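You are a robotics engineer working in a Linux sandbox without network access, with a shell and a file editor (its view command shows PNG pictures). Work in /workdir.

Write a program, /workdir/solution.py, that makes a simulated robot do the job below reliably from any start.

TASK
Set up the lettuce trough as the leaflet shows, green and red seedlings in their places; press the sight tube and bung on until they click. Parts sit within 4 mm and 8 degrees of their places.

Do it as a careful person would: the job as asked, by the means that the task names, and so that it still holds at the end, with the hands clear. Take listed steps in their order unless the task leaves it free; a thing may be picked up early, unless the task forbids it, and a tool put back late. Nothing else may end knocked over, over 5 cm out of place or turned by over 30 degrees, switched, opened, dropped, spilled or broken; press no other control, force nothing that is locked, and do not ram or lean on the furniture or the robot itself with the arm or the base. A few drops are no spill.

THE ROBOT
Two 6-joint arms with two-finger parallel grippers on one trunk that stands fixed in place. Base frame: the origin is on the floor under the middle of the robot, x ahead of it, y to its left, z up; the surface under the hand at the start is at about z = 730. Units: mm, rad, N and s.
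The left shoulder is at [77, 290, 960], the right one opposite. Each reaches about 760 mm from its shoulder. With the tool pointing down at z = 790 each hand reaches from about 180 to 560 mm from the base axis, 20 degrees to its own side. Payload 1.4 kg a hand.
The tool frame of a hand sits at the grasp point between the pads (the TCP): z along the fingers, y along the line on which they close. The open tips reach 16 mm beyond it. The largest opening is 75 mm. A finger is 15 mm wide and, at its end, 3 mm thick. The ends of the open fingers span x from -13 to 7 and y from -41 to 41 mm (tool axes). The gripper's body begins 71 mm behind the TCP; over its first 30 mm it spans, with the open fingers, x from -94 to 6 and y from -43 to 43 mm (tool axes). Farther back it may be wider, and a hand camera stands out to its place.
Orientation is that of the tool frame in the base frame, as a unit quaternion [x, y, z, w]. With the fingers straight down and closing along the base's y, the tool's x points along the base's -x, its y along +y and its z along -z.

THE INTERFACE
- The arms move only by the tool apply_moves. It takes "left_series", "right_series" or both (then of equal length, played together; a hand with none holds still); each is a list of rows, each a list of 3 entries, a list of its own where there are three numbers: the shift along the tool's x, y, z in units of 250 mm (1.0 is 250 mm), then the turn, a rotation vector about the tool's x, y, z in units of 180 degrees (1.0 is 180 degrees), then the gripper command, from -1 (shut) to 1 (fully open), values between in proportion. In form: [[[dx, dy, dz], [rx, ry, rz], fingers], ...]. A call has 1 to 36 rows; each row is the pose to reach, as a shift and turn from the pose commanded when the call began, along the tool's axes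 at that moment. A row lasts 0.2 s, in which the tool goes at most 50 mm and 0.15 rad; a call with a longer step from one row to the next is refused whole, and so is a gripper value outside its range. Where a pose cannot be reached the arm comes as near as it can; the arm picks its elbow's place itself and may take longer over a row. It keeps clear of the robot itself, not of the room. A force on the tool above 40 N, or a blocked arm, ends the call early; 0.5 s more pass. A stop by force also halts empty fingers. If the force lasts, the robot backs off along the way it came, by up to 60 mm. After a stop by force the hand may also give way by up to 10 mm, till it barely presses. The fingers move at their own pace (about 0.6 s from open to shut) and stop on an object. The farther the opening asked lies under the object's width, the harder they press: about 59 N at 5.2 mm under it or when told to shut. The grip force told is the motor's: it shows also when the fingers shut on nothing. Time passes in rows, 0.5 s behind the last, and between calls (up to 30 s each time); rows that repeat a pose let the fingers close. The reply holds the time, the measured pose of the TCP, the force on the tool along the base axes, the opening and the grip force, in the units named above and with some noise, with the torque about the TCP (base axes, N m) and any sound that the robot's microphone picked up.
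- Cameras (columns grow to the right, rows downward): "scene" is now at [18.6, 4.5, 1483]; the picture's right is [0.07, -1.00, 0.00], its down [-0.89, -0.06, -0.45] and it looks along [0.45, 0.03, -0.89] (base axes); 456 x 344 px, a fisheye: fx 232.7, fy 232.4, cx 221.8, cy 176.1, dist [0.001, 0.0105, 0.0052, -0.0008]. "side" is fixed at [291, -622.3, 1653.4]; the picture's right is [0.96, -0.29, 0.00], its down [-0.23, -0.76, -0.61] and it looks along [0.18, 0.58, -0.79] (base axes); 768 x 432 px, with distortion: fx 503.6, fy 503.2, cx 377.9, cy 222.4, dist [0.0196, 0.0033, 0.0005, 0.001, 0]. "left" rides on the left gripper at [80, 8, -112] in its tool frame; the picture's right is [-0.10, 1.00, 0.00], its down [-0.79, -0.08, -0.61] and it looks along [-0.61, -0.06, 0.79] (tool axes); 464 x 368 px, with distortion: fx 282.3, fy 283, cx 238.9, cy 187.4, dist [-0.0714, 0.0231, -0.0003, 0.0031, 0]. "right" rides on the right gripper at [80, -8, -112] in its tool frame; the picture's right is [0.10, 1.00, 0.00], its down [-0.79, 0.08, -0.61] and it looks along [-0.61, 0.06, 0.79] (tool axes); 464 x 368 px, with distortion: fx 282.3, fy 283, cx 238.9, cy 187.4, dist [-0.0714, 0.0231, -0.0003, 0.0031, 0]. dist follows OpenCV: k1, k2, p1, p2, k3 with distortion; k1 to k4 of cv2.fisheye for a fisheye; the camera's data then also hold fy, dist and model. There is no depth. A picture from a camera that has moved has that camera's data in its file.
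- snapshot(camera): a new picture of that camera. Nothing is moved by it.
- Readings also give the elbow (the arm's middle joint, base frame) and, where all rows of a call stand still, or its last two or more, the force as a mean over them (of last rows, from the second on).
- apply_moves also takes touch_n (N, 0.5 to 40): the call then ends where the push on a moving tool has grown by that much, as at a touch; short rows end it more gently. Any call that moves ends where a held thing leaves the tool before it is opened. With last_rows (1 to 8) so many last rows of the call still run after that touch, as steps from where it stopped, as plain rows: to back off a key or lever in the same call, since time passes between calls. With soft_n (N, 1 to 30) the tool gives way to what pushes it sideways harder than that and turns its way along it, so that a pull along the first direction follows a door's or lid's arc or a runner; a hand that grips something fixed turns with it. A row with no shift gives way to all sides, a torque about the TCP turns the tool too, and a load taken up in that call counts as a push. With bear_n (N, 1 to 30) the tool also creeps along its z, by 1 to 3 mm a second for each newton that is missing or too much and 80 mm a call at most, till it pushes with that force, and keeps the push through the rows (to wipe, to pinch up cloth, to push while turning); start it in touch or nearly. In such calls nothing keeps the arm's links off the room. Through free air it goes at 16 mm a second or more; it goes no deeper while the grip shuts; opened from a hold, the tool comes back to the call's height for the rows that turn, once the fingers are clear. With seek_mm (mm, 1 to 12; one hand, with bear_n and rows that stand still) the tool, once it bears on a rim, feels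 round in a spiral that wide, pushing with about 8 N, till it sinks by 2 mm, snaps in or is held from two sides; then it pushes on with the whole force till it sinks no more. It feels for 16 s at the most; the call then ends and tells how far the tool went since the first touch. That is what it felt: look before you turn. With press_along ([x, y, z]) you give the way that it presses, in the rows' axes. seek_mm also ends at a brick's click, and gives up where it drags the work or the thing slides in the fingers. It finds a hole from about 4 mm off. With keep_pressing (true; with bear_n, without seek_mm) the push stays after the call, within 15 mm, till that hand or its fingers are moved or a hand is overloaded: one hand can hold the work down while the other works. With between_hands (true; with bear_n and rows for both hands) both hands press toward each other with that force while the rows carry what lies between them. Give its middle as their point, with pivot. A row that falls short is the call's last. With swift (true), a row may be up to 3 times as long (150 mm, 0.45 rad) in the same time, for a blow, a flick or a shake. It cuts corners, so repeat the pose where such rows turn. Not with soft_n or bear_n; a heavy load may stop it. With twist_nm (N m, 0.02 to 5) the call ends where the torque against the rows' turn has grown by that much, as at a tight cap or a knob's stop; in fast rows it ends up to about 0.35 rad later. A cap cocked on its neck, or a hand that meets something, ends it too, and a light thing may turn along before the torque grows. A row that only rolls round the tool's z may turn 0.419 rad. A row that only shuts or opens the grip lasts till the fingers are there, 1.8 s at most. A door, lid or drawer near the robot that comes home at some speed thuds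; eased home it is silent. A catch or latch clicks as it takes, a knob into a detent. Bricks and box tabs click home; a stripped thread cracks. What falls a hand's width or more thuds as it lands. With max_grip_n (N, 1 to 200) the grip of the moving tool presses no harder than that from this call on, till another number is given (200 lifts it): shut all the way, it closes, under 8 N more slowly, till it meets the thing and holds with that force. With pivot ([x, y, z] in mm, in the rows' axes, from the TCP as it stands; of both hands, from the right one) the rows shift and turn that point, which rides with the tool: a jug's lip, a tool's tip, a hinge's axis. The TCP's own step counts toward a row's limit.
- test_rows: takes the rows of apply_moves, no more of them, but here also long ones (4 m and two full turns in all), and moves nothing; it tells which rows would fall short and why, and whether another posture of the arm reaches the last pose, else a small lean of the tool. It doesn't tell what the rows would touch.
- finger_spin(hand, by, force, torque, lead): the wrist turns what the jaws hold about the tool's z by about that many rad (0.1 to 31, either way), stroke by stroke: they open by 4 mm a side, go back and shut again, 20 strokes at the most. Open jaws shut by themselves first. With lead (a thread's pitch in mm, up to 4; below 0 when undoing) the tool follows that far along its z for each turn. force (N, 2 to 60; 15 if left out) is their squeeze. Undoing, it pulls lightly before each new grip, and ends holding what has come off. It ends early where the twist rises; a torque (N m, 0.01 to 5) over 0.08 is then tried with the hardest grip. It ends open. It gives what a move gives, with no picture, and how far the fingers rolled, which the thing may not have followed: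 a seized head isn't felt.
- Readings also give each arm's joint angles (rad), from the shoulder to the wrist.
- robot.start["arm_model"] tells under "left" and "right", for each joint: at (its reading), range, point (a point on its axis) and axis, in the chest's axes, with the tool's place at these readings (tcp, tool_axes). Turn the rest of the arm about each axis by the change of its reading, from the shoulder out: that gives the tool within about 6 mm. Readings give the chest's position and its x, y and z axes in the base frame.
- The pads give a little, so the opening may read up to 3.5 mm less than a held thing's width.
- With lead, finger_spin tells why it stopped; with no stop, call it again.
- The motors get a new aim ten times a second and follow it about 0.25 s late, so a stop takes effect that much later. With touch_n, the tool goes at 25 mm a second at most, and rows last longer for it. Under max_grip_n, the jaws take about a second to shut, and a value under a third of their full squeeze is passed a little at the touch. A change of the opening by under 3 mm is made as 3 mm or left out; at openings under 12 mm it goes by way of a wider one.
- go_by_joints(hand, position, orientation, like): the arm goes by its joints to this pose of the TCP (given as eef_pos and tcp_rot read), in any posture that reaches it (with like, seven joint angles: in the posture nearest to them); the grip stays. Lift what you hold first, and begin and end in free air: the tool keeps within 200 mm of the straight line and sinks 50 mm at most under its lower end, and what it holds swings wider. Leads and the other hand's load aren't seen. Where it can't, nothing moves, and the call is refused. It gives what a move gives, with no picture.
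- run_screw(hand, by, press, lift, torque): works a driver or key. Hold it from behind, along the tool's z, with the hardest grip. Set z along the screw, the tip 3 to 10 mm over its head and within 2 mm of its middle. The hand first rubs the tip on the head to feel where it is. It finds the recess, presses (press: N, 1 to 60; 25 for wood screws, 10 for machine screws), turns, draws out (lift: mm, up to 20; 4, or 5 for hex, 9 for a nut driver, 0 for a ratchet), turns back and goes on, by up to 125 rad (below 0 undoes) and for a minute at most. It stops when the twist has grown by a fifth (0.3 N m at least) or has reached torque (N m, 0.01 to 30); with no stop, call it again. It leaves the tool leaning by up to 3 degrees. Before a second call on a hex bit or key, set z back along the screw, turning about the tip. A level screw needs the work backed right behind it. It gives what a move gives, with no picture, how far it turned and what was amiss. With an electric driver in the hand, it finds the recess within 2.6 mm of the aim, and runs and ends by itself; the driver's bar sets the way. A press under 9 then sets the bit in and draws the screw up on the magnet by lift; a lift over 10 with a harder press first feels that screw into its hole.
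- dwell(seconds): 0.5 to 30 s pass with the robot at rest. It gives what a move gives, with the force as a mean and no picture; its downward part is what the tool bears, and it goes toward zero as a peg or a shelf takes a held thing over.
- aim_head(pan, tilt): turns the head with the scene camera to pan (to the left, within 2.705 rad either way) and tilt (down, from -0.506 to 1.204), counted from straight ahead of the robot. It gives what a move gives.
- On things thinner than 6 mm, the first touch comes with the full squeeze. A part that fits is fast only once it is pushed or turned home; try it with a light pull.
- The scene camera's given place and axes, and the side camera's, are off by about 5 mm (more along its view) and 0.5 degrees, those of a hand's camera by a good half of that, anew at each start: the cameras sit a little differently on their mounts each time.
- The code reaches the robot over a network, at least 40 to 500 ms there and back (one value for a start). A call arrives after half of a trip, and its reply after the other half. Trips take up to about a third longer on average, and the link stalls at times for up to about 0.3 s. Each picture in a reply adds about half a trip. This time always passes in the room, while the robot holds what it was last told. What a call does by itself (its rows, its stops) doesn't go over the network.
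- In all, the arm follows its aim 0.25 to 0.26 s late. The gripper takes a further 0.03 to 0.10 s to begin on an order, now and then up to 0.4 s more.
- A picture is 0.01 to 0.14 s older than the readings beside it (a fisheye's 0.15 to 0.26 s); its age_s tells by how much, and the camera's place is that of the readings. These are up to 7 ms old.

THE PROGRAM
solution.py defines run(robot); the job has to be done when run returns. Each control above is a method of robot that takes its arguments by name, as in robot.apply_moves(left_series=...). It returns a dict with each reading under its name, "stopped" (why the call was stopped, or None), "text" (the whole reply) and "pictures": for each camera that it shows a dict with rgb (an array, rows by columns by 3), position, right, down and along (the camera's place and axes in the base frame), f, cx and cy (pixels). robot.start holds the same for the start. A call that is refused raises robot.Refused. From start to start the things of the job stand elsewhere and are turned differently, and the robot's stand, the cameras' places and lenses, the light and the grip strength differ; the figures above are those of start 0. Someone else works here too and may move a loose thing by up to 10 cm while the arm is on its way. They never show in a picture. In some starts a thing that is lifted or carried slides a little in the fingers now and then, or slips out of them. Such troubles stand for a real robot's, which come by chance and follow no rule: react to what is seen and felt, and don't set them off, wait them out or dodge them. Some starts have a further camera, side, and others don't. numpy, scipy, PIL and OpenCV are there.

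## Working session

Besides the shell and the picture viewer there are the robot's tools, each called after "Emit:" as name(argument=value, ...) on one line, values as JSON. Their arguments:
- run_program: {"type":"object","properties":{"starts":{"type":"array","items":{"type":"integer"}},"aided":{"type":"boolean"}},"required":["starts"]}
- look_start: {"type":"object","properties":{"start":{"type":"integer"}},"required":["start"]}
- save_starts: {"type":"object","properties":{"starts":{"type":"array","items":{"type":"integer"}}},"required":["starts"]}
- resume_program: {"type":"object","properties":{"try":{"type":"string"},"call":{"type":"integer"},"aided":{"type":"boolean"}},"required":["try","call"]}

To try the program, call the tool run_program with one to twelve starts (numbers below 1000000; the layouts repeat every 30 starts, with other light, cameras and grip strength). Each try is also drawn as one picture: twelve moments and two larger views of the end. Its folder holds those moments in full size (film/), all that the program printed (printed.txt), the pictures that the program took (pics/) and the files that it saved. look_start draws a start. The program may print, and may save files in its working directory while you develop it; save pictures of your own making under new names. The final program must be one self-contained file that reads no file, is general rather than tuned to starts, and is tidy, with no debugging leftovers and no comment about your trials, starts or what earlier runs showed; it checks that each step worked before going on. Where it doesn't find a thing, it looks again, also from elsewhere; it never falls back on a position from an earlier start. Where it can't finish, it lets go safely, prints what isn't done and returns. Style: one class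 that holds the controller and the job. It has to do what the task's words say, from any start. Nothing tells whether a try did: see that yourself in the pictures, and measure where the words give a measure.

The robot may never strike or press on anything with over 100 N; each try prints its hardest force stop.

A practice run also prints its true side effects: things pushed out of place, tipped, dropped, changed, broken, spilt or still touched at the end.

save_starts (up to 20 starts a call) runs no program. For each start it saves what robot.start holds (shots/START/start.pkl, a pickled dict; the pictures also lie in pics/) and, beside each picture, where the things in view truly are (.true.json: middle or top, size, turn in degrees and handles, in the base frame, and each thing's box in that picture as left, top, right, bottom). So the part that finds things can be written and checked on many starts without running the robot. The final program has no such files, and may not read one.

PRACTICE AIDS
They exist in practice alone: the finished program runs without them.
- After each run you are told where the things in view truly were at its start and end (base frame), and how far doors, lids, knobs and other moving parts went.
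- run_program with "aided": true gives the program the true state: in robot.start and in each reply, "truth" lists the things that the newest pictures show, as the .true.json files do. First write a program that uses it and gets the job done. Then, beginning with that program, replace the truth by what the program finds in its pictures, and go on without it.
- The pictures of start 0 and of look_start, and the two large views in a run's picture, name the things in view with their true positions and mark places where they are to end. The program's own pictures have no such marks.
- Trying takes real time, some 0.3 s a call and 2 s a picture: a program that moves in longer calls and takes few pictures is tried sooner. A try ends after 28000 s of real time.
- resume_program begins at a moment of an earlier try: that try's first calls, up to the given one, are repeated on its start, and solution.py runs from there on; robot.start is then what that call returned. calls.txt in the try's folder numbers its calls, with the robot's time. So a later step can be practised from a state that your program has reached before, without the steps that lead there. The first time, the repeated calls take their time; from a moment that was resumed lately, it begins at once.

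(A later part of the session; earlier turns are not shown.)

Emit:
run_program(starts=[5010,5013,5015,5017,5020,5022,5025,5028,5031,5033,5036,5037])

```text
start 5010: the program ran to its end; ended at 710 s after 305 calls; force stops 0; side effects: none; picture: runs/077_start5010/film.png
truly, at the start (base frame, mm): lettuce trough middle [488.0, 30.0, 773.0], turned -90.0 degrees; level float middle [645.0, -205.0, 783.0], turned -90.0 degrees; trough lid middle [662.0, 30.0, 755.0], turned -90.0 degrees; net cup middle [465.0, 265.0, 761.0], turned -90.0 degrees; green lettuce seedling middle [465.0, -280.0, 777.0], turned -90.0 degrees; net cup middle [465.0, 340.0, 761.0], turned -90.0 degrees; red lettuce seedling middle [465.0, -205.0, 777.0], turned -40.0 degrees; net cup middle [465.0, 415.0, 761.0], turned -90.0 degrees; green lettuce seedling middle [545.0, -280.0, 777.0], turned 10.0 degrees; net cup middle [545.0, 265.0, 761.0], turned -90.0 degrees; red lettuce seedling middle [465.0, -355.0, 777.0], turned 60.0 degrees; net cup middle [545.0, 340.0, 761.0], turned -90.0 degrees; green lettuce seedling middle [545.0, -355.0, 777.0], turned 110.0 degrees; net cup middle [545.0, 415.0, 761.0], turned -90.0 degrees; red lettuce seedling middle [545.0, -205.0, 777.0], turned 160.0 degrees; sight tube middle [645.0, -280.0, 762.0], turned -90.0 degrees
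truly, at the end (base frame, mm): lettuce trough middle [488.0, 30.0, 773.0], turned -90.0 degrees; level float middle [519.0, -87.0, 787.0], turned -76.0 degrees; trough lid middle [487.0, 30.0, 816.0], turned -90.0 degrees; net cup middle [532.0, -17.0, 798.0], turned -141.0 degrees; green lettuce seedling middle [531.0, 60.0, 818.0], turned -57.0 degrees; net cup middle [531.0, 61.0, 798.0], turned -145.0 degrees; red lettuce seedling middle [531.0, 136.0, 818.0], turned -11.0 degrees; net cup middle [442.0, -18.0, 798.0], turned -144.0 degrees; green lettuce seedling middle [444.0, 139.0, 818.0], turned 55.0 degrees; net cup middle [531.0, 137.0, 798.0], turned -68.0 degrees; red lettuce seedling middle [444.0, 61.0, 818.0], turned 110.0 degrees; net cup middle [443.0, 61.0, 798.0], turned -138.0 degrees; green lettuce seedling middle [444.0, -18.0, 818.0], turned 151.0 degrees; net cup middle [443.0, 139.0, 798.0], turned -126.0 degrees; red lettuce seedling middle [533.0, -18.0, 818.0], turned 179.0 degrees; sight tube middle [517.0, -88.0, 834.0], turned -68.0 degrees
the trough is set up

start 5013: the program ran to its end; ended at 618 s after 303 calls; force stops 0; side effects: none; picture: runs/077_start5013/film.png
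truly, at the start (base frame, mm): lettuce trough middle [488.0, 30.0, 773.0], turned -90.0 degrees; level float middle [645.0, -205.0, 783.0], turned -90.0 degrees; trough lid middle [662.0, 30.0, 755.0], turned -90.0 degrees; net cup middle [465.0, 265.0, 761.0], turned -90.0 degrees; green lettuce seedling middle [465.0, -280.0, 777.0], turned -90.0 degrees; net cup middle [465.0, 340.0, 761.0], turned -90.0 degrees; red lettuce seedling middle [465.0, -205.0, 777.0], turned -40.0 degrees; net cup middle [465.0, 415.0, 761.0], turned -90.0 degrees; green lettuce seedling middle [545.0, -280.0, 777.0], turned 10.0 degrees; net cup middle [545.0, 265.0, 761.0], turned -90.0 degrees; red lettuce seedling middle [465.0, -355.0, 777.0], turned 60.0 degrees; net cup middle [545.0, 340.0, 761.0], turned -90.0 degrees; green lettuce seedling middle [545.0, -355.0, 777.0], turned 110.0 degrees; net cup middle [545.0, 415.0, 761.0], turned -90.0 degrees; red lettuce seedling middle [545.0, -205.0, 777.0], turned 160.0 degrees; sight tube middle [645.0, -280.0, 762.0], turned -90.0 degrees
truly, at the end (base frame, mm): lettuce trough middle [487.0, 30.0, 773.0], turned -90.0 degrees; level float middle [514.0, -89.0, 787.0], turned -75.0 degrees; trough lid middle [486.0, 30.0, 816.0], turned -90.0 degrees; net cup middle [530.0, -18.0, 798.0], turned -142.0 degrees; green lettuce seedling middle [530.0, 60.0, 818.0], turned -56.0 degrees; net cup middle [528.0, 60.0, 798.0], turned -162.0 degrees; red lettuce seedling middle [529.0, 137.0, 818.0], turned -10.0 degrees; net cup middle [440.0, -17.0, 798.0], turned -147.0 degrees; green lettuce seedling middle [443.0, 141.0, 818.0], turned 56.0 degrees; net cup middle [529.0, 138.0, 798.0], turned -117.0 degrees; red lettuce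 seedling middle [443.0, 62.0, 818.0], turned 111.0 degrees; net cup middle [442.0, 62.0, 798.0], turned -139.0 degrees; green lettuce seedling middle [441.0, -16.0, 818.0], turned 151.0 degrees; net cup middle [442.0, 140.0, 798.0], turned -126.0 degrees; red lettuce seedling middle [530.0, -17.0, 818.0], turned 180.0 degrees; sight tube middle [515.0, -88.0, 834.0], turned -67.0 degrees
the trough is set up

start 5015: the program ran to its end; ended at 614 s after 298 calls; force stops 0; side effects: none; picture: runs/077_start5015/film.png
truly, at the start (base frame, mm): lettuce trough middle [477.0, 31.0, 773.0], turned -89.0 degrees; level float middle [637.0, -202.0, 783.0], turned -89.0 degrees; trough lid middle [651.0, 33.0, 755.0], turned -89.0 degrees; net cup middle [451.0, 266.0, 761.0], turned -89.0 degrees; green lettuce seedling middle [458.0, -279.0, 777.0], turned -89.0 degrees; net cup middle [450.0, 341.0, 761.0], turned -89.0 degrees; red lettuce seedling middle [457.0, -204.0, 777.0], turned -39.0 degrees; net cup middle [449.0, 416.0, 761.0], turned -89.0 degrees; green lettuce seedling middle [538.0, -278.0, 777.0], turned 11.0 degrees; net cup middle [531.0, 267.0, 761.0], turned -89.0 degrees; red lettuce seedling middle [458.0, -354.0, 777.0], turned 61.0 degrees; net cup middle [530.0, 342.0, 761.0], turned -89.0 degrees; green lettuce seedling middle [538.0, -353.0, 777.0], turned 111.0 degrees; net cup middle [529.0, 417.0, 761.0], turned -89.0 degrees; red lettuce seedling middle [537.0, -203.0, 777.0], turned 161.0 degrees; sight tube middle [638.0, -277.0, 762.0], turned -89.0 degrees
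truly, at the end (base frame, mm): lettuce trough middle [477.0, 31.0, 773.0], turned -89.0 degrees; level float middle [509.0, -85.0, 787.0], turned -74.0 degrees; trough lid middle [477.0, 32.0, 816.0], turned -90.0 degrees; net cup middle [522.0, -16.0, 798.0], turned -143.0 degrees; green lettuce seedling middle [520.0, 62.0, 818.0], turned -56.0 degrees; net cup middle [520.0, 62.0, 798.0], turned -135.0 degrees; red lettuce seedling middle [520.0, 140.0, 818.0], turned -10.0 degrees; net cup middle [432.0, -17.0, 798.0], turned -147.0 degrees; green lettuce seedling middle [433.0, 140.0, 818.0], turned 61.0 degrees; net cup middle [520.0, 140.0, 798.0], turned -117.0 degrees; red lettuce seedling middle [432.0, 63.0, 818.0], turned 111.0 degrees; net cup middle [431.0, 140.0, 798.0], turned -125.0 degrees; green lettuce seedling middle [434.0, -16.0, 818.0], turned 152.0 degrees; net cup middle [431.0, 63.0, 798.0], turned -127.0 degrees; red lettuce seedling middle [521.0, -15.0, 818.0], turned -180.0 degrees; sight tube middle [507.0, -86.0, 834.0], turned -66.0 degrees
the cup needs another attempt
the trough is set up

start 5017: the program ran to its end; ended at 682 s after 323 calls; force stops 0; side effects: none; picture: runs/077_start5017/film.png
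truly, at the start (base frame, mm): lettuce trough middle [488.0, 30.0, 773.0], turned -90.0 degrees; level float middle [645.0, -205.0, 783.0], turned -90.0 degrees; trough lid middle [662.0, 30.0, 755.0], turned -90.0 degrees; net cup middle [465.0, 265.0, 761.0], turned -90.0 degrees; green lettuce seedling middle [465.0, -280.0, 777.0], turned -90.0 degrees; net cup middle [465.0, 340.0, 761.0], turned -90.0 degrees; red lettuce seedling middle [465.0, -205.0, 777.0], turned -40.0 degrees; net cup middle [465.0, 415.0, 761.0], turned -90.0 degrees; green lettuce seedling middle [545.0, -280.0, 777.0], turned 10.0 degrees; net cup middle [545.0, 265.0, 761.0], turned -90.0 degrees; red lettuce seedling middle [465.0, -355.0, 777.0], turned 60.0 degrees; net cup middle [545.0, 340.0, 761.0], turned -90.0 degrees; green lettuce seedling middle [545.0, -355.0, 777.0], turned 110.0 degrees; net cup middle [545.0, 415.0, 761.0], turned -90.0 degrees; red lettuce seedling middle [545.0, -205.0, 777.0], turned 160.0 degrees; sight tube middle [645.0, -280.0, 762.0], turned -90.0 degrees
truly, at the end (base frame, mm): lettuce trough middle [487.0, 30.0, 773.0], turned -90.0 degrees; level float middle [519.0, -89.0, 787.0], turned -75.0 degrees; trough lid middle [487.0, 31.0, 816.0], turned -90.0 degrees; net cup middle [531.0, -17.0, 798.0], turned -141.0 degrees; green lettuce seedling middle [531.0, 60.0, 818.0], turned -57.0 degrees; net cup middle [531.0, 61.0, 798.0], turned -112.0 degrees; red lettuce seedling middle [531.0, 136.0, 818.0], turned -11.0 degrees; net cup middle [442.0, -17.0, 798.0], turned -145.0 degrees; green lettuce seedling middle [444.0, 138.0, 818.0], turned 56.0 degrees; net cup middle [531.0, 138.0, 798.0], turned -141.0 degrees; red lettuce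 seedling middle [532.0, -16.0, 818.0], turned 98.0 degrees; net cup middle [442.0, 61.0, 798.0], turned -138.0 degrees; green lettuce seedling middle [443.0, -19.0, 818.0], turned 151.0 degrees; net cup middle [442.0, 139.0, 798.0], turned -125.0 degrees; red lettuce seedling middle [444.0, 60.0, 818.0], turned -169.0 degrees; sight tube middle [517.0, -87.0, 834.0], turned -68.0 degrees
the cup needs another attempt
the trough is set up

start 5020: the program ran to its end; ended at 563 s after 290 calls; force stops 0; side effects: none; picture: runs/077_start5020/film.png
truly, at the start (base frame, mm): lettuce trough middle [473.0, 32.0, 773.0], turned -90.0 degrees; level float middle [631.0, -203.0, 783.0], turned -90.0 degrees; trough lid middle [647.0, 32.0, 755.0], turned -90.0 degrees; net cup middle [450.0, 267.0, 761.0], turned -90.0 degrees; green lettuce seedling middle [451.0, -278.0, 777.0], turned -90.0 degrees; net cup middle [450.0, 342.0, 761.0], turned -90.0 degrees; red lettuce seedling middle [451.0, -203.0, 777.0], turned -40.0 degrees; net cup middle [450.0, 417.0, 761.0], turned -90.0 degrees; green lettuce seedling middle [531.0, -278.0, 777.0], turned 10.0 degrees; net cup middle [530.0, 267.0, 761.0], turned -90.0 degrees; red lettuce seedling middle [451.0, -353.0, 777.0], turned 60.0 degrees; net cup middle [530.0, 342.0, 761.0], turned -90.0 degrees; green lettuce seedling middle [531.0, -353.0, 777.0], turned 110.0 degrees; net cup middle [530.0, 417.0, 761.0], turned -90.0 degrees; red lettuce seedling middle [531.0, -203.0, 777.0], turned 160.0 degrees; sight tube middle [631.0, -278.0, 762.0], turned -90.0 degrees
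truly, at the end (base frame, mm): lettuce trough middle [473.0, 32.0, 773.0], turned -90.0 degrees; level float middle [504.0, -85.0, 787.0], turned -74.0 degrees; trough lid middle [472.0, 33.0, 816.0], turned -90.0 degrees; net cup middle [517.0, -14.0, 798.0], turned -142.0 degrees; green lettuce seedling middle [517.0, 64.0, 818.0], turned -55.0 degrees; net cup middle [516.0, 65.0, 798.0], turned -147.0 degrees; red lettuce seedling middle [515.0, 141.0, 818.0], turned -10.0 degrees; net cup middle [429.0, -14.0, 798.0], turned -145.0 degrees; green lettuce seedling middle [428.0, 142.0, 818.0], turned 58.0 degrees; net cup middle [515.0, 142.0, 798.0], turned -117.0 degrees; red lettuce seedling middle [427.0, 63.0, 818.0], turned 112.0 degrees; net cup middle [428.0, 63.0, 798.0], turned -139.0 degrees; green lettuce seedling middle [429.0, -15.0, 818.0], turned 154.0 degrees; net cup middle [428.0, 142.0, 798.0], turned -128.0 degrees; red lettuce seedling middle [517.0, -13.0, 818.0], turned -180.0 degrees; sight tube middle [503.0, -85.0, 834.0], turned -67.0 degrees
the trough is set up

start 5022: the program ran to its end; ended at 723 s after 336 calls; force stops 0; side effects: none; picture: runs/077_start5022/film.png
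truly, at the start (base frame, mm): lettuce trough middle [484.0, 43.0, 773.0], turned -90.0 degrees; level float middle [642.0, -191.0, 783.0], turned -90.0 degrees; trough lid middle [658.0, 44.0, 755.0], turned -90.0 degrees; net cup middle [459.0, 278.0, 761.0], turned -90.0 degrees; green lettuce seedling middle [463.0, -267.0, 777.0], turned -90.0 degrees; net cup middle [459.0, 353.0, 761.0], turned -90.0 degrees; red lettuce seedling middle [462.0, -192.0, 777.0], turned -40.0 degrees; net cup middle [458.0, 428.0, 761.0], turned -90.0 degrees; green lettuce seedling middle [543.0, -267.0, 777.0], turned 10.0 degrees; net cup middle [539.0, 278.0, 761.0], turned -90.0 degrees; red lettuce seedling middle [463.0, -342.0, 777.0], turned 60.0 degrees; net cup middle [539.0, 353.0, 761.0], turned -90.0 degrees; green lettuce seedling middle [543.0, -342.0, 777.0], turned 110.0 degrees; net cup middle [538.0, 428.0, 761.0], turned -90.0 degrees; red lettuce seedling middle [542.0, -192.0, 777.0], turned 160.0 degrees; sight tube middle [643.0, -266.0, 762.0], turned -90.0 degrees
truly, at the end (base frame, mm): lettuce trough middle [484.0, 43.0, 773.0], turned -90.0 degrees; level float middle [515.0, -75.0, 787.0], turned -75.0 degrees; trough lid middle [483.0, 44.0, 816.0], turned -90.0 degrees; net cup middle [527.0, -5.0, 798.0], turned -143.0 degrees; green lettuce seedling middle [527.0, 73.0, 818.0], turned -61.0 degrees; net cup middle [439.0, 151.0, 798.0], turned -147.0 degrees; red lettuce seedling middle [526.0, 151.0, 818.0], turned -11.0 degrees; net cup middle [528.0, 151.0, 798.0], turned -112.0 degrees; green lettuce seedling middle [440.0, 152.0, 818.0], turned 56.0 degrees; net cup middle [526.0, 74.0, 798.0], turned -124.0 degrees; red lettuce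 seedling middle [529.0, -4.0, 818.0], turned 97.0 degrees; net cup middle [439.0, -4.0, 798.0], turned -136.0 degrees; green lettuce seedling middle [441.0, -5.0, 818.0], turned 153.0 degrees; net cup middle [439.0, 74.0, 798.0], turned -136.0 degrees; red lettuce seedling middle [441.0, 75.0, 818.0], turned -170.0 degrees; sight tube middle [513.0, -74.0, 834.0], turned -67.0 degrees
the cup has slipped out of the left hand
the cup needs another attempt
picking up a fallen cup
the cup needs another attempt
picking up a fallen cup
the cup needs another attempt
picking up a fallen cup
the cup needs another attempt
the trough is set up

start 5025: the program ran to its end; ended at 685 s after 311 calls; force stops 0; side effects: none; picture: runs/077_start5025/film.png
truly, at the start (base frame, mm): lettuce trough middle [482.0, 33.0, 773.0], turned -91.0 degrees; level float middle [637.0, -204.0, 783.0], turned -91.0 degrees; trough lid middle [656.0, 31.0, 755.0], turned -91.0 degrees; net cup middle [462.0, 268.0, 761.0], turned -91.0 degrees; green lettuce seedling middle [456.0, -277.0, 777.0], turned -91.0 degrees; net cup middle [463.0, 343.0, 761.0], turned -91.0 degrees; red lettuce seedling middle [457.0, -202.0, 777.0], turned -41.0 degrees; net cup middle [464.0, 418.0, 761.0], turned -91.0 degrees; green lettuce seedling middle [536.0, -278.0, 777.0], turned 9.0 degrees; net cup middle [542.0, 267.0, 761.0], turned -91.0 degrees; red lettuce seedling middle [455.0, -352.0, 777.0], turned 59.0 degrees; net cup middle [543.0, 342.0, 761.0], turned -91.0 degrees; green lettuce seedling middle [535.0, -353.0, 777.0], turned 109.0 degrees; net cup middle [544.0, 417.0, 761.0], turned -91.0 degrees; red lettuce seedling middle [537.0, -203.0, 777.0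], turned 159.0 degrees; sight tube middle [636.0, -279.0, 762.0], turned -91.0 degrees
truly, at the end (base frame, mm): lettuce trough middle [482.0, 33.0, 773.0], turned -91.0 degrees; level float middle [512.0, -85.0, 787.0], turned -75.0 degrees; trough lid middle [481.0, 34.0, 816.0], turned -91.0 degrees; net cup middle [524.0, -14.0, 798.0], turned -144.0 degrees; green lettuce seedling middle [524.0, 62.0, 818.0], turned -56.0 degrees; net cup middle [524.0, 63.0, 798.0], turned -148.0 degrees; red lettuce seedling middle [525.0, 141.0, 818.0], turned -11.0 degrees; net cup middle [437.0, -13.0, 798.0], turned -147.0 degrees; green lettuce seedling middle [439.0, 143.0, 818.0], turned 57.0 degrees; net cup middle [525.0, 142.0, 798.0], turned -141.0 degrees; red lettuce seedling middle [438.0, 66.0, 818.0], turned 111.0 degrees; net cup middle [437.0, 64.0, 798.0], turned -164.0 degrees; green lettuce seedling middle [437.0, -14.0, 818.0], turned 152.0 degrees; net cup middle [438.0, 143.0, 798.0], turned -128.0 degrees; red lettuce seedling middle [525.0, -14.0, 818.0], turned 180.0 degrees; sight tube middle [510.0, -84.0, 834.0], turned -67.0 degrees
the trough is set up

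start 5028: the program ran to its end; ended at 630 s after 296 calls; force stops 0; side effects: none; picture: runs/077_start5028/film.png
truly, at the start (base frame, mm): lettuce trough middle [488.0, 30.0, 773.0], turned -90.0 degrees; level float middle [645.0, -205.0, 783.0], turned -90.0 degrees; trough lid middle [662.0, 30.0, 755.0], turned -90.0 degrees; net cup middle [465.0, 265.0, 761.0], turned -90.0 degrees; green lettuce seedling middle [465.0, -280.0, 777.0], turned -90.0 degrees; net cup middle [465.0, 340.0, 761.0], turned -90.0 degrees; red lettuce seedling middle [465.0, -205.0, 777.0], turned -40.0 degrees; net cup middle [465.0, 415.0, 761.0], turned -90.0 degrees; green lettuce seedling middle [545.0, -280.0, 777.0], turned 10.0 degrees; net cup middle [545.0, 265.0, 761.0], turned -90.0 degrees; red lettuce seedling middle [465.0, -355.0, 777.0], turned 60.0 degrees; net cup middle [545.0, 340.0, 761.0], turned -90.0 degrees; green lettuce seedling middle [545.0, -355.0, 777.0], turned 110.0 degrees; net cup middle [545.0, 415.0, 761.0], turned -90.0 degrees; red lettuce seedling middle [545.0, -205.0, 777.0], turned 160.0 degrees; sight tube middle [645.0, -280.0, 762.0], turned -90.0 degrees
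truly, at the end (base frame, mm): lettuce trough middle [487.0, 30.0, 773.0], turned -90.0 degrees; level float middle [517.0, -89.0, 787.0], turned -76.0 degrees; trough lid middle [487.0, 31.0, 816.0], turned -90.0 degrees; net cup middle [531.0, -18.0, 798.0], turned -130.0 degrees; green lettuce seedling middle [529.0, 60.0, 818.0], turned -57.0 degrees; net cup middle [530.0, 61.0, 798.0], turned -145.0 degrees; red lettuce seedling middle [531.0, 138.0, 818.0], turned -11.0 degrees; net cup middle [443.0, -16.0, 798.0], turned -146.0 degrees; green lettuce seedling middle [442.0, 141.0, 818.0], turned 56.0 degrees; net cup middle [531.0, 139.0, 798.0], turned -116.0 degrees; red lettuce seedling middle [442.0, 62.0, 818.0], turned 110.0 degrees; net cup middle [442.0, 62.0, 798.0], turned -138.0 degrees; green lettuce seedling middle [442.0, -17.0, 818.0], turned 151.0 degrees; net cup middle [443.0, 140.0, 798.0], turned -124.0 degrees; red lettuce seedling middle [530.0, -17.0, 818.0], turned 179.0 degrees; sight tube middle [517.0, -87.0, 834.0], turned -68.0 degrees
the trough is set up

start 5031: the program ran to its end; ended at 683 s after 294 calls; force stops 0; side effects: none; picture: runs/077_start5031/film.png
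truly, at the start (base frame, mm): lettuce trough middle [474.0, 43.0, 773.0], turned -91.0 degrees; level float middle [627.0, -194.0, 783.0], turned -91.0 degrees; trough lid middle [648.0, 40.0, 755.0], turned -91.0 degrees; net cup middle [456.0, 279.0, 761.0], turned -91.0 degrees; green lettuce seedling middle [446.0, -266.0, 777.0], turned -91.0 degrees; net cup middle [457.0, 354.0, 761.0], turned -91.0 degrees; red lettuce seedling middle [447.0, -191.0, 777.0], turned -41.0 degrees; net cup middle [459.0, 429.0, 761.0], turned -91.0 degrees; green lettuce seedling middle [526.0, -268.0, 777.0], turned 9.0 degrees; net cup middle [536.0, 277.0, 761.0], turned -91.0 degrees; red lettuce seedling middle [444.0, -341.0, 777.0], turned 59.0 degrees; net cup middle [537.0, 352.0, 761.0], turned -91.0 degrees; green lettuce seedling middle [524.0, -343.0, 777.0], turned 109.0 degrees; net cup middle [539.0, 427.0, 761.0], turned -91.0 degrees; red lettuce seedling middle [527.0, -193.0, 777.0], turned 159.0 degrees; sight tube middle [626.0, -269.0, 762.0], turned -91.0 degrees
truly, at the end (base frame, mm): lettuce trough middle [475.0, 43.0, 773.0], turned -91.0 degrees; level float middle [501.0, -76.0, 787.0], turned -75.0 degrees; trough lid middle [474.0, 44.0, 816.0], turned -91.0 degrees; net cup middle [518.0, -4.0, 798.0], turned -145.0 degrees; green lettuce seedling middle [519.0, 74.0, 818.0], turned -59.0 degrees; net cup middle [517.0, 74.0, 798.0], turned -147.0 degrees; red lettuce seedling middle [518.0, 151.0, 818.0], turned -10.0 degrees; net cup middle [429.0, -3.0, 798.0], turned -148.0 degrees; green lettuce seedling middle [432.0, 154.0, 818.0], turned 55.0 degrees; net cup middle [519.0, 151.0, 798.0], turned -142.0 degrees; red lettuce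 seedling middle [519.0, -3.0, 818.0], turned 97.0 degrees; net cup middle [430.0, 75.0, 798.0], turned -152.0 degrees; green lettuce seedling middle [428.0, -3.0, 818.0], turned 151.0 degrees; net cup middle [432.0, 152.0, 798.0], turned -128.0 degrees; red lettuce seedling middle [430.0, 76.0, 818.0], turned -170.0 degrees; sight tube middle [501.0, -74.0, 834.0], turned -68.0 degrees
the trough is set up

start 5033: the program ran to its end; ended at 683 s after 313 calls; force stops 0; side effects: none; picture: runs/077_start5033/film.png
truly, at the start (base frame, mm): lettuce trough middle [488.0, 30.0, 773.0], turned -90.0 degrees; level float middle [645.0, -205.0, 783.0], turned -90.0 degrees; trough lid middle [662.0, 30.0, 755.0], turned -90.0 degrees; net cup middle [465.0, 265.0, 761.0], turned -90.0 degrees; green lettuce seedling middle [465.0, -280.0, 777.0], turned -90.0 degrees; net cup middle [465.0, 340.0, 761.0], turned -90.0 degrees; red lettuce seedling middle [465.0, -205.0, 777.0], turned -40.0 degrees; net cup middle [465.0, 415.0, 761.0], turned -90.0 degrees; green lettuce seedling middle [545.0, -280.0, 777.0], turned 10.0 degrees; net cup middle [545.0, 265.0, 761.0], turned -90.0 degrees; red lettuce seedling middle [465.0, -355.0, 777.0], turned 60.0 degrees; net cup middle [545.0, 340.0, 761.0], turned -90.0 degrees; green lettuce seedling middle [545.0, -355.0, 777.0], turned 110.0 degrees; net cup middle [545.0, 415.0, 761.0], turned -90.0 degrees; red lettuce seedling middle [545.0, -205.0, 777.0], turned 160.0 degrees; sight tube middle [645.0, -280.0, 762.0], turned -90.0 degrees
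truly, at the end (base frame, mm): lettuce trough middle [488.0, 30.0, 773.0], turned -90.0 degrees; level float middle [518.0, -87.0, 787.0], turned -74.0 degrees; trough lid middle [487.0, 31.0, 816.0], turned -90.0 degrees; net cup middle [532.0, -17.0, 798.0], turned -140.0 degrees; green lettuce seedling middle [531.0, 61.0, 818.0], turned -57.0 degrees; net cup middle [532.0, 62.0, 798.0], turned -146.0 degrees; red lettuce seedling middle [531.0, 138.0, 818.0], turned -11.0 degrees; net cup middle [443.0, -17.0, 798.0], turned -145.0 degrees; green lettuce seedling middle [444.0, 140.0, 818.0], turned 56.0 degrees; net cup middle [531.0, 140.0, 798.0], turned -140.0 degrees; red lettuce seedling middle [532.0, -18.0, 818.0], turned 98.0 degrees; net cup middle [443.0, 60.0, 798.0], turned -138.0 degrees; green lettuce seedling middle [444.0, -16.0, 818.0], turned 153.0 degrees; net cup middle [443.0, 139.0, 798.0], turned -126.0 degrees; red lettuce seedling middle [444.0, 61.0, 818.0], turned -168.0 degrees; sight tube middle [518.0, -87.0, 834.0], turned -67.0 degrees
the trough is set up

start 5036: the program ran to its end; ended at 632 s after 302 calls; force stops 0; side effects: none; picture: runs/077_start5036/film.png
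truly, at the start (base frame, mm): lettuce trough middle [475.0, 35.0, 773.0], turned -89.0 degrees; level float middle [634.0, -199.0, 783.0], turned -89.0 degrees; trough lid middle [649.0, 37.0, 755.0], turned -89.0 degrees; net cup middle [449.0, 269.0, 761.0], turned -89.0 degrees; green lettuce seedling middle [455.0, -276.0, 777.0], turned -89.0 degrees; net cup middle [448.0, 344.0, 761.0], turned -89.0 degrees; red lettuce seedling middle [454.0, -201.0, 777.0], turned -39.0 degrees; net cup middle [447.0, 419.0, 761.0], turned -89.0 degrees; green lettuce seedling middle [535.0, -275.0, 777.0], turned 11.0 degrees; net cup middle [529.0, 270.0, 761.0], turned -89.0 degrees; red lettuce seedling middle [456.0, -351.0, 777.0], turned 61.0 degrees; net cup middle [528.0, 345.0, 761.0], turned -89.0 degrees; green lettuce seedling middle [536.0, -350.0, 777.0], turned 111.0 degrees; net cup middle [527.0, 420.0, 761.0], turned -89.0 degrees; red lettuce seedling middle [534.0, -200.0, 777.0], turned 161.0 degrees; sight tube middle [635.0, -274.0, 762.0], turned -89.0 degrees
truly, at the end (base frame, mm): lettuce trough middle [474.0, 35.0, 773.0], turned -89.0 degrees; level float middle [506.0, -84.0, 787.0], turned -74.0 degrees; trough lid middle [474.0, 35.0, 816.0], turned -89.0 degrees; net cup middle [519.0, -12.0, 798.0], turned -143.0 degrees; green lettuce seedling middle [518.0, 65.0, 818.0], turned -55.0 degrees; net cup middle [518.0, 66.0, 798.0], turned -159.0 degrees; red lettuce seedling middle [517.0, 141.0, 818.0], turned -10.0 degrees; net cup middle [431.0, -13.0, 798.0], turned -147.0 degrees; green lettuce seedling middle [429.0, 142.0, 818.0], turned 58.0 degrees; net cup middle [515.0, 143.0, 798.0], turned -69.0 degrees; red lettuce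 seedling middle [431.0, 63.0, 818.0], turned 113.0 degrees; net cup middle [430.0, 65.0, 798.0], turned -139.0 degrees; green lettuce seedling middle [430.0, -14.0, 818.0], turned 154.0 degrees; net cup middle [428.0, 142.0, 798.0], turned -126.0 degrees; red lettuce seedling middle [520.0, -13.0, 818.0], turned -180.0 degrees; sight tube middle [506.0, -83.0, 834.0], turned -66.0 degrees
the trough is set up

start 5037: the program ran to its end; ended at 726 s after 329 calls; force stops 0; side effects: none; picture: runs/077_start5037/film.png
truly, at the start (base frame, mm): lettuce trough middle [488.0, 30.0, 773.0], turned -90.0 degrees; level float middle [645.0, -205.0, 783.0], turned -90.0 degrees; trough lid middle [662.0, 30.0, 755.0], turned -90.0 degrees; net cup middle [465.0, 265.0, 761.0], turned -90.0 degrees; green lettuce seedling middle [465.0, -280.0, 777.0], turned -90.0 degrees; net cup middle [465.0, 340.0, 761.0], turned -90.0 degrees; red lettuce seedling middle [465.0, -205.0, 777.0], turned -40.0 degrees; net cup middle [465.0, 415.0, 761.0], turned -90.0 degrees; green lettuce seedling middle [545.0, -280.0, 777.0], turned 10.0 degrees; net cup middle [545.0, 265.0, 761.0], turned -90.0 degrees; red lettuce seedling middle [465.0, -355.0, 777.0], turned 60.0 degrees; net cup middle [545.0, 340.0, 761.0], turned -90.0 degrees; green lettuce seedling middle [545.0, -355.0, 777.0], turned 110.0 degrees; net cup middle [545.0, 415.0, 761.0], turned -90.0 degrees; red lettuce seedling middle [545.0, -205.0, 777.0], turned 160.0 degrees; sight tube middle [645.0, -280.0, 762.0], turned -90.0 degrees
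truly, at the end (base frame, mm): lettuce trough middle [488.0, 30.0, 773.0], turned -90.0 degrees; level float middle [518.0, -88.0, 787.0], turned -75.0 degrees; trough lid middle [487.0, 30.0, 816.0], turned -90.0 degrees; net cup middle [531.0, -18.0, 798.0], turned -141.0 degrees; green lettuce seedling middle [530.0, 58.0, 818.0], turned -57.0 degrees; net cup middle [531.0, 60.0, 798.0], turned -146.0 degrees; red lettuce seedling middle [530.0, 138.0, 818.0], turned -11.0 degrees; net cup middle [443.0, -17.0, 798.0], turned -147.0 degrees; green lettuce seedling middle [445.0, 139.0, 818.0], turned 56.0 degrees; net cup middle [531.0, 139.0, 798.0], turned -140.0 degrees; red lettuce seedling middle [443.0, 62.0, 818.0], turned 111.0 degrees; net cup middle [443.0, 60.0, 798.0], turned -139.0 degrees; green lettuce seedling middle [443.0, -18.0, 818.0], turned 153.0 degrees; net cup middle [443.0, 139.0, 798.0], turned -126.0 degrees; red lettuce seedling middle [531.0, -16.0, 818.0], turned 179.0 degrees; sight tube middle [516.0, -88.0, 834.0], turned -67.0 degrees
the bung needs another attempt
picking up a distant bung
the bung needs another attempt
the trough is set up
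```

```bash
cd /workdir; cmp solution.py dev/bak/solution_v7.py && echo same; wc -l solution.py; ls runs | grep '^077'; ls runs/077_start5010* | head -30; ls runs/077_start5010*/film; cat dev/ends.py
```

```text
same
1635 solution.py
077_start5010
077_start5013
077_start5015
077_start5017
077_start5020
077_start5022
077_start5025
077_start5028
077_start5031
077_start5033
077_start5036
077_start5037
calls.txt
film
film.png
pics
printed.txt
solution.py
00_0s.png
01_28s.png
02_59s.png
03_88s.png
04_116s.png
05_154s.png
06_226s.png
07_289s.png
08_360s.png
09_449s.png
10_591s.png
11_710s.png
import glob,sys
from PIL import Image,ImageDraw
ds=sorted(glob.glob('/workdir/runs/'+sys.argv[1]+'*'));im=Image.new('RGB',(4*348,276*((len(ds)+3)//4)))
for k,d in enumerate(ds):
    p=Image.open(sorted(glob.glob(d+'/pics/*_right.png'),key=lambda f:int(f.split('/')[-1].split('_')[0]))[-1]).rotate(180).resize((348,276));ImageDraw.Draw(p).text((4,4),d.split('start')[1],fill='yellow');im.paste(p,(348*(k%4),276*(k//4)))
im.save('/tmp/a.png')
```

```bash
cd /workdir/runs; python3 -c "
from PIL import Image
im=Image.open('077_start5037/film.png');print(im.size)
im=Image.open('077_start5037/film/11_'+__import__('glob').glob('077_start5037/film/11_*')[0].split('11_')[1]);print(im.size)
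"; cat 077_start5037/printed.txt | tail -40; grep -n -i "bung" ../solution.py | head -60
```

```text
(1280, 1000)
(640, 400)
the bung needs another attempt
picking up a distant bung
the bung needs another attempt
the trough is set up
1:"""Sets up the lettuce trough: float, lid, net cups, seedlings, bung and sight tube.
44:BUNG_SHOULDER, TUBE_SEAT = 7.5, 11.0
58:    "bung": (1, 20, 18, 0.1, 35, 11, 2, 36, 200, 7.5, 1.8, 0, 4.5, None),
64:SMALL_PARTS = ("seedling", "cup", "bung", "float", "tube")
65:PUSH_FITS = ("bung", "tube")
252:        "bung": shape([solid(lathe((18.1, BUNG_SHOULDER), (18.1, 18), (16.1, 20)), YELLOWER, ORANGE),
253:                       solid(lathe((13, 0), (13, BUNG_SHOULDER)))]),
427:                seat("bung", self.lid, (*FILL_HOLE, PLATE_TOP - BUNG_SHOULDER)),
```

View /workdir/runs/077_start5037/film.png

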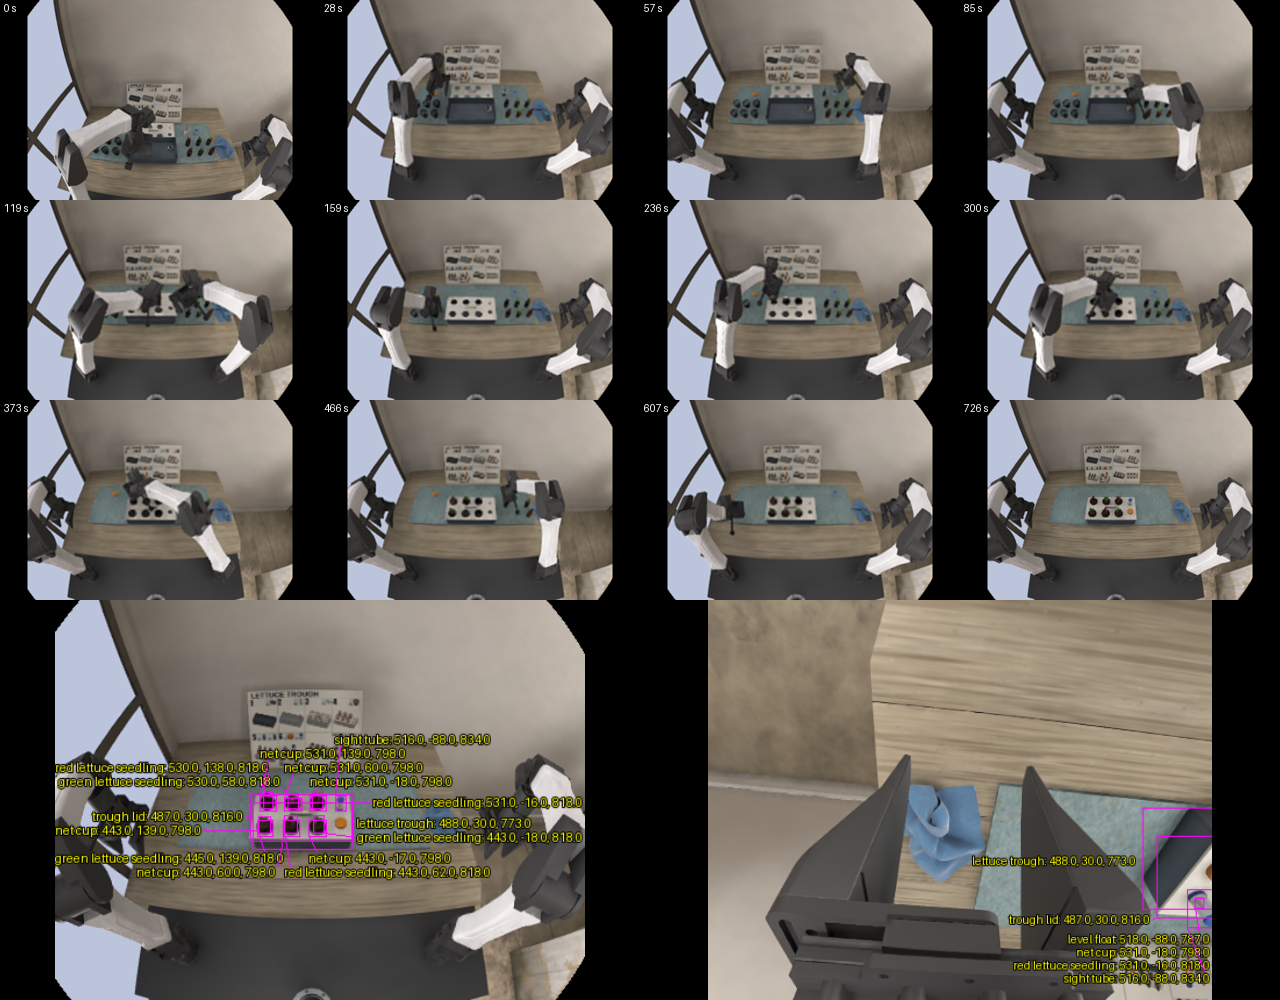

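```bash
cd /workdir/runs; tail -45 077_start5037/calls.txt | cut -c1-200; ls 077_start5037/pics | sort -n | tail -24; for d in 077_start*; do echo $d $(grep -ci click $d/calls.txt) $(grep -ci click $d/printed.txt); done
```

```text
285 641.0 s snapshot
286 642.4 s apply_moves
287 643.4 s apply_moves
288 644.4 s apply_moves
289 646.2 s apply_moves
290 647.6 s apply_moves
291 649.6 s apply_moves
292 649.8 s snapshot
293 657.8 s apply_moves
294 663.9 s apply_moves
295 664.1 s snapshot
296 667.4 s apply_moves
297 667.6 s snapshot
298 669.9 s apply_moves
299 672.1 s apply_moves
300 672.4 s snapshot
301 679.6 s apply_moves
302 679.9 s snapshot
303 682.8 s apply_moves
304 683.0 s snapshot
305 685.3 s apply_moves
306 685.6 s snapshot
307 687.1 s apply_moves
308 688.2 s apply_moves
309 689.6 s apply_moves
310 693.3 s apply_moves
311 693.6 s snapshot
312 696.5 s apply_moves
313 696.8 s snapshot
314 699.8 s apply_moves
315 700.1 s snapshot
316 703.0 s apply_moves
317 703.3 s snapshot
318 706.2 s apply_moves
319 706.5 s snapshot
320 708.6 s apply_moves
321 709.0 s snapshot
322 710.6 s apply_moves
323 711.7 s apply_moves
324 712.7 s apply_moves
325 714.6 s apply_moves
326 716.1 s apply_moves
327 718.3 s apply_moves
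328 718.6 s snapshot
329 725.4 s apply_moves
340_right.json
340_right.png
343_right.json
343_right.png
346_right.json
346_right.png
348_right.json
348_right.png
350_right.json
350_right.png
355_right.json
355_right.png
357_right.json
357_right.png
359_right.json
359_right.png
361_right.json
361_right.png
363_right.json
363_right.png
365_right.json
365_right.png
373_right.json
373_right.png
077_start5010 0 0
077_start5013 0 0
077_start5015 0 0
077_start5017 0 0
077_start5020 0 0
077_start5022 0 0
077_start5025 0 0
077_start5028 0 0
077_start5031 0 0
077_start5033 0 0
077_start5036 0 0
077_start5037 0 0
```

```bash
cd /workdir; sed -n 1,110p solution.py; grep -n "    def " solution.py | sed -n 1,200p
```

```text
"""Sets up the lettuce trough: float, lid, net cups, seedlings, bung and sight tube.

One Kalman filter holds the places of all things together with the errors of both arms and of the
cameras. Every picture corrects it by matching the outlines of the parts. Units: mm, rad, N.
"""
from contextlib import suppress
from itertools import product
from types import SimpleNamespace as Record

import cv2
import numpy as np
from scipy.spatial import ConvexHull
from scipy.spatial.transform import Rotation

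# The robot. Lists run over the six joints that turn, from the shoulder to the wrist.
TABLE_HEIGHT = 730.0
JOINTS = [0, 1, 3, 4, 5, 6]
STIFFNESS = np.array([80.0, 80.0, 80.0, 10.0, 10.0, 10.0]) * 1000   # N mm per rad
FRICTION = np.array([7.5, 24.0, 15.0, 15.0, 12.0, 11.0]) / 1000     # first guess of a moving joint's lag
RUN_UP = np.array([8.0, 16.0, 14.0, 16.0, 12.0, 12.0]) / 1000       # shortest stroke that ends cleanly
DRIFT = np.array([2.0, 3.0, 3.0, 4.0, 4.0, 4.0]) / 1000             # a reading's error that changes with posture
MID_POSTURE = np.array([0.0, 0.8, 1.3, 0.5, 1.57, 0.0])
STRAIGHTEST_ELBOW, EASY_ELBOW = 0.55, 1.1
TURNS = np.radians([0, 12, -12, 24, -24, 36, -36, 50, -50])   # of a hand, away from its arm's line
SIDE_TILTS = np.radians([44, 48, 38, -32, -28, -36, -24, 30, 20, 10, 0, -10, -17])   # of a hand on a lying part
# Looking down on these points, to the left and to the right, covers all that the hands reach.
SEARCH_POINTS = [(590, 270), (470, 300), (420, 420), (510, 100), (300, 270), (300, 80)]
WIDEST = 75.0
FINGERTIP, PAD = np.array([6.0, 0.0, 15.0]), np.array([0.0, 0.0, 10.0])
# Cuts through a finger: z, x of its far edge and its thickness. Its near edge is at x = 7.
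FINGER = np.array([[15, -3.5, 2.8], [5, -13, 4.5], [-13, -25, 7.3], [-38, -42, 18], [-54, -44, 25], [-64, -44, 25]])
# The fingers' outlines as the right hand's camera sees them, y counted from the pad.
FINGER_OUTLINES = {
    1: [[7.4, 24.3, -63.5], [6.2, 25.5, -54.6], [6.8, 7.4, -12.9], [6.6, 2.8, 14.1], [6.2, 0.2, 14.5],
        [-3.4, 0, 14], [-12.9, 0, 5], [-28.2, 0, -17.1], [-42.3, 0, -38.5]],
    -1: [[-38.1, 0, -36], [-27.7, 0, -17.4], [-13.9, 0, 5.2], [-3.5, 0, 14.8], [6.4, 0, 14.4],
         [6.4, -2.6, 14.2], [7.1, -7.1, -13.5], [7, -22.2, -49.6], [7, -22.9, -54.4], [5.9, -23.7, -71]]}

# The kit. The frame of a part lies in the middle of its foot; trough and lid have the fittings at -y.
MAT_THICKNESS = 9.0
RIM_HEIGHT, LID_SEAT, FLOOR_HEIGHT, RING_HEIGHT = 66.5, 61.5, 4.0, 14.5
PLATE_BOTTOM, PLATE_TOP, SPIGOT_TOP = 6.0, 10.0, 17.0
CUP_SHOULDER, CUP_FLOOR, CUP_TOP = 33.0, 2.0, 44.0
BUNG_SHOULDER, TUBE_SEAT = 7.5, 11.0
CUP_HOLES = [(x, y) for x in (44.0, -44.0) for y in (108.0, 30.0, -48.0)]
FILL_HOLE, SPIGOT = (-30.0, -118.0), (30.0, -118.0)
PLANTING = ["red", "green", "red", "green", "red", "green"]   # the leaflet's view from above, as CUP_HOLES
# Taking: the fingertips hover, then go to the height bite, give or take play; there the part has that width.
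# The grip is a force; without one the part is soft and only just pinched.
# Placing: with its foot at entry above the seat, and within tolerance of its axis, a part meets its opening.
# It is let go at release above the seat, or at most drop higher. Fallen over, its axis leans by lying.
FIELDS = "count height radius weight hover bite play width grip entry tolerance release drop lying".split()
PARTS = {kind: Record(**dict(zip(FIELDS, values))) for kind, values in {
    "float": (1, 88, 13, 0.1, 45, 62, 7, 6, 40, 10.5, 2.0, 0, 6, 1.57),
    "lid": (1, 33, 82, 2.6, 62, 15, 6, 70, 200, 27, 2.0, 0, 2, None),
    "cup": (6, 44, 25, 0.1, 35, 29, 4.5, 50, 10, 33, 3.5, 7, 7, 1.35),
    "seedling": (6, 77, 16, 0.1, 58, 34, 4, 32, None, 42, 3.5, 15, 6, 1.5),
    "bung": (1, 20, 18, 0.1, 35, 11, 2, 36, 200, 7.5, 1.8, 0, 4.5, None),
    "tube": (1, 45, 13, 0.1, 40, 22, 6, 25, 45, 7, 1.8, 0, 4.5, 1.57)}.items()}
# Holds on a lying part: how far along it, the width there, and the closing line's turn from straight across.
# The first serves to stand the part up, the others only to fetch it nearer.
LYING_HOLDS = {"seedling": [(41, 32, 0)], "cup": [(36, 50, 0)], "tube": [(29, 25, 0), (22.5, 45, np.pi / 2)],
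               "float": [(69, 6, 0), (16, 26, 0)] + [(60, 6, turn) for turn in (0.4, -0.4, 0.8, -0.8)]}
SMALL_PARTS = ("seedling", "cup", "bung", "float", "tube")
PUSH_FITS = ("bung", "tube")
MOST_SLANT = np.radians(40)   # of a hand that presses a push fit home
PRESSES = [(6, 12), (17,), (21,), (25, 29, 33, 33)]   # N, row by row; each group is followed by listening

# Colours as (brightness, red - green, blue - green) of log values, relative to the mat.
WHITE, BLACK, SOIL = (0.35, 0.16, -0.05), (-1.2, 0.09, 0.02), (-1.15, 0.38, -0.31)
ORANGE, BLUE, SCARLET = (-0.15, 0.58, -0.9), (-0.18, -0.28, 0.5), (-0.64, 1.0, -0.08)
SLATE = (-0.55, 0.02, 0.12)
LEAVES = {"red": (-1.2, 0.7, -0.08), "green": (-0.9, -0.22, -0.8)}
# Mixes of red, green and blue in which a part stands out from what lies behind it.
LIGHTER, DARKER = (0.34, 0.33, 0.33), (-0.34, -0.33, -0.33)
REDDER, BLUER, YELLOWER = (1.0, -0.5, -0.5), (-0.7, -0.3, 1.0), (0.7, 0.0, -0.7)
BROWNER, PURPLER = (0.2, -0.5, -0.7), (0.25, -2.0, 1.55)
WARMER, COOLER = (1.5, -0.7, -0.3), (-1.5, 0.6, 0.9)


def rot(vector):
    return cv2.Rodrigues(np.asarray(vector, float))[0]


def rotvec(matrix):
    return Rotation.from_matrix(matrix).as_rotvec()


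def pose(position=(0, 0, 0), axes=np.eye(3)):
    place = np.eye(4)
    place[:3, :3], place[:3, 3] = axes, position
    return place


def nudge(step):
    return pose(step[:3], rot(step[3:]))


def inverse(place):
    return pose(-place[:3, :3].T @ place[:3, 3], place[:3, :3].T)


def carry(place, points):
    return np.asarray(points) @ place[:3, :3].T + place[:3, 3]


def raised(place, height):
    return pose([0, 0, height]) @ place


405:    def __init__(self, robot):
419:    def leaflet_steps(self):
420:        def seat(kind, parent, spot, colour=None):
432:    def allot(self, sigmas):
439:    def new_body(self, parent, base, sigmas, **more):
443:    def new_thing(self, kind):
447:    def known(self):
451:    def all_of(self, kind):
454:    def has_seen(self, kind):
457:    def lose(self, thing):
460:    def fallen(self, thing):
463:    def new_arm(self, side, sign):
489:    def joint_terms(self, arm, joints, way):
493:    def foot(self, arm):
496:    def frame(self, body):
514:    def place(self, body):
517:    def loosen(self, body, sigmas, pivot=np.eye(4)):
522:    def assume(self, body, parent, place, sigmas, pivot=np.eye(4)):
529:    def let_drift(self, arm):
541:    def take(self, camera):
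556:    def screens(self, view):
568:    def in_sight(self, view, points, screens, spared=(), support=None, dark=False):
588:    def own_edges(self, view, form, place, gap):
606:    def visible_edges(self, view, bodies):
619:    def draw(self, view, place, edges):
626:    def linearise(self, view, found):
643:    def rough_guesses(self, view, found):
669:    def refine(self, view, bodies, prior):
712:    def align(self, view, bodies):
728:    def tones(self, view, points):
733:    def learn_light(self, view):
743:    def colour_match(self, view, form, edges, place, shifts=np.zeros((1, 3))):
753:    def sweep(self, view, kind, starts, half, stride):
773:    def family(self, thing):
778:    def evidence(self, parts, thing):
784:    def unsettle(self, thing):
798:    def refit(self, view, thing, needed):
810:    def sight_fingers(self, view):
818:    def look(self, camera, target=None):
843:    def doubts(self, view, thing):
847:    def inspect(self, view, thing, strict):
863:    def head_shows(self, thing):
870:    def leaf_colours(self, view, seedling):
878:    def read_leaves(self, view, seedling):
882:    def wrong_way_round(self, view, tube):
894:    def check_ends(self, view, tube):
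900:    def support(self, point):
908:    def tinted(self, view, kind, cells):
918:    def spot_large(self, view):
931:    def guess_parts(self, view, kind):
945:    def is_free(self, kind, place):
949:    def adopt_parts(self, view, kind, guesses, needed):
960:    def adopt(self, view, thing, support, place):
977:    def note(self, reply):
987:    def send(self, arm, commands, give=40, **options):
1012:    def go_by_joints(self, arm, command):
1019:    def joints_for(self, arm, place, near, spare=0.05):
1028:    def tool_at(self, arm, joints):
1033:    def reaches(self, arm, place, spare=0.05):
1036:    def within_reach(self, arm, place, near):
1045:    def follow(self, arm, path, push=None, **options):
1071:    def settle(self, arm, goal):
1084:    def slide(self, arm, goal, pace=12.0, push=None):
1093:    def obstacles(self, *spared):
1097:    def clearance(self, obstacles, balls, place):
1110:    def route(self, arm, goal, margin):
1131:    def climb(self, arm, place, near, level):
1139:    def travel(self, arm, goal):
1147:    def set_fingers(self, arm, opening, grip=200):
1151:    def arms_for(self, point):
1155:    def bearing(self, arm, point):
1158:    def viewpoint(self, arm, point, distance, slope, yaw=None):
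1163:    def rest_place(self, arm):
1166:    def park(self, arm):
1170:    def wake(self):
1178:    def survey(self):
1192:    def overlook(self, point, turn):
1203:    def calibrate(self):
1210:    def search(self, everywhere):
1231:    def search_at(self, point, kind, glance):
1242:    def holds(self, arm, kind, place, tilt):
1248:    def roomiest(self, arm, places, opening, obstacles, lift):
1260:    def plan_hold(self, arm, thing, seat):
1274:    def offset(self, arm, goal):
1278:    def close_in(self, arm, thing, hold, cameras):
1303:    def grips(self, arm):
1306:    def grip(self, arm, part):
1317:    def fetch(self, arm, thing, hold, span, cameras, colour=None):
1335:    def still_held(self, arm, cameras):
1347:    def hand_for(self, arm, seat, yaw=None):
1358:    def choose_yaw(self, arm, place):
1364:    def seat_place(self, seat, height=0.0):
1367:    def misfit(self, thing, seat):
1372:    def rub_in(self, arm, seat, yaw):
1382:    def lower(self, arm, seat, yaw, cameras):
1407:    def press_home(self, arm):
1420:    def let_go(self, arm, thing, parent, place, sigmas):
1428:    def put_down(self, arm, place):
1440:    def free_spots(self, arm, thing):
1448:    def shifts(self, arm, ways, start, targets, obstacles, margin):
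1450:        def fits(hand):
1462:    def plan_righting(self, arm, thing):
1478:    def plan_nearer(self, arm, thing):
1488:    def rearrange(self, thing):
1502:    def unlike(self, thing, colour):
1506:    def advance(self, seat):
1527:    def put_back(self):
1533:    def shows_seated(self, view, thing, seat):
1540:    def sits_well(self, thing, seat, cameras):
1548:    def float_stands(self, cameras):
1559:    def install(self, seat, thing):
1568:    def transfer(self, seat, thing, arm, hold):
1599:    def work(self):
1617:    def clear_hands(self):
1624:    def run(self):
```

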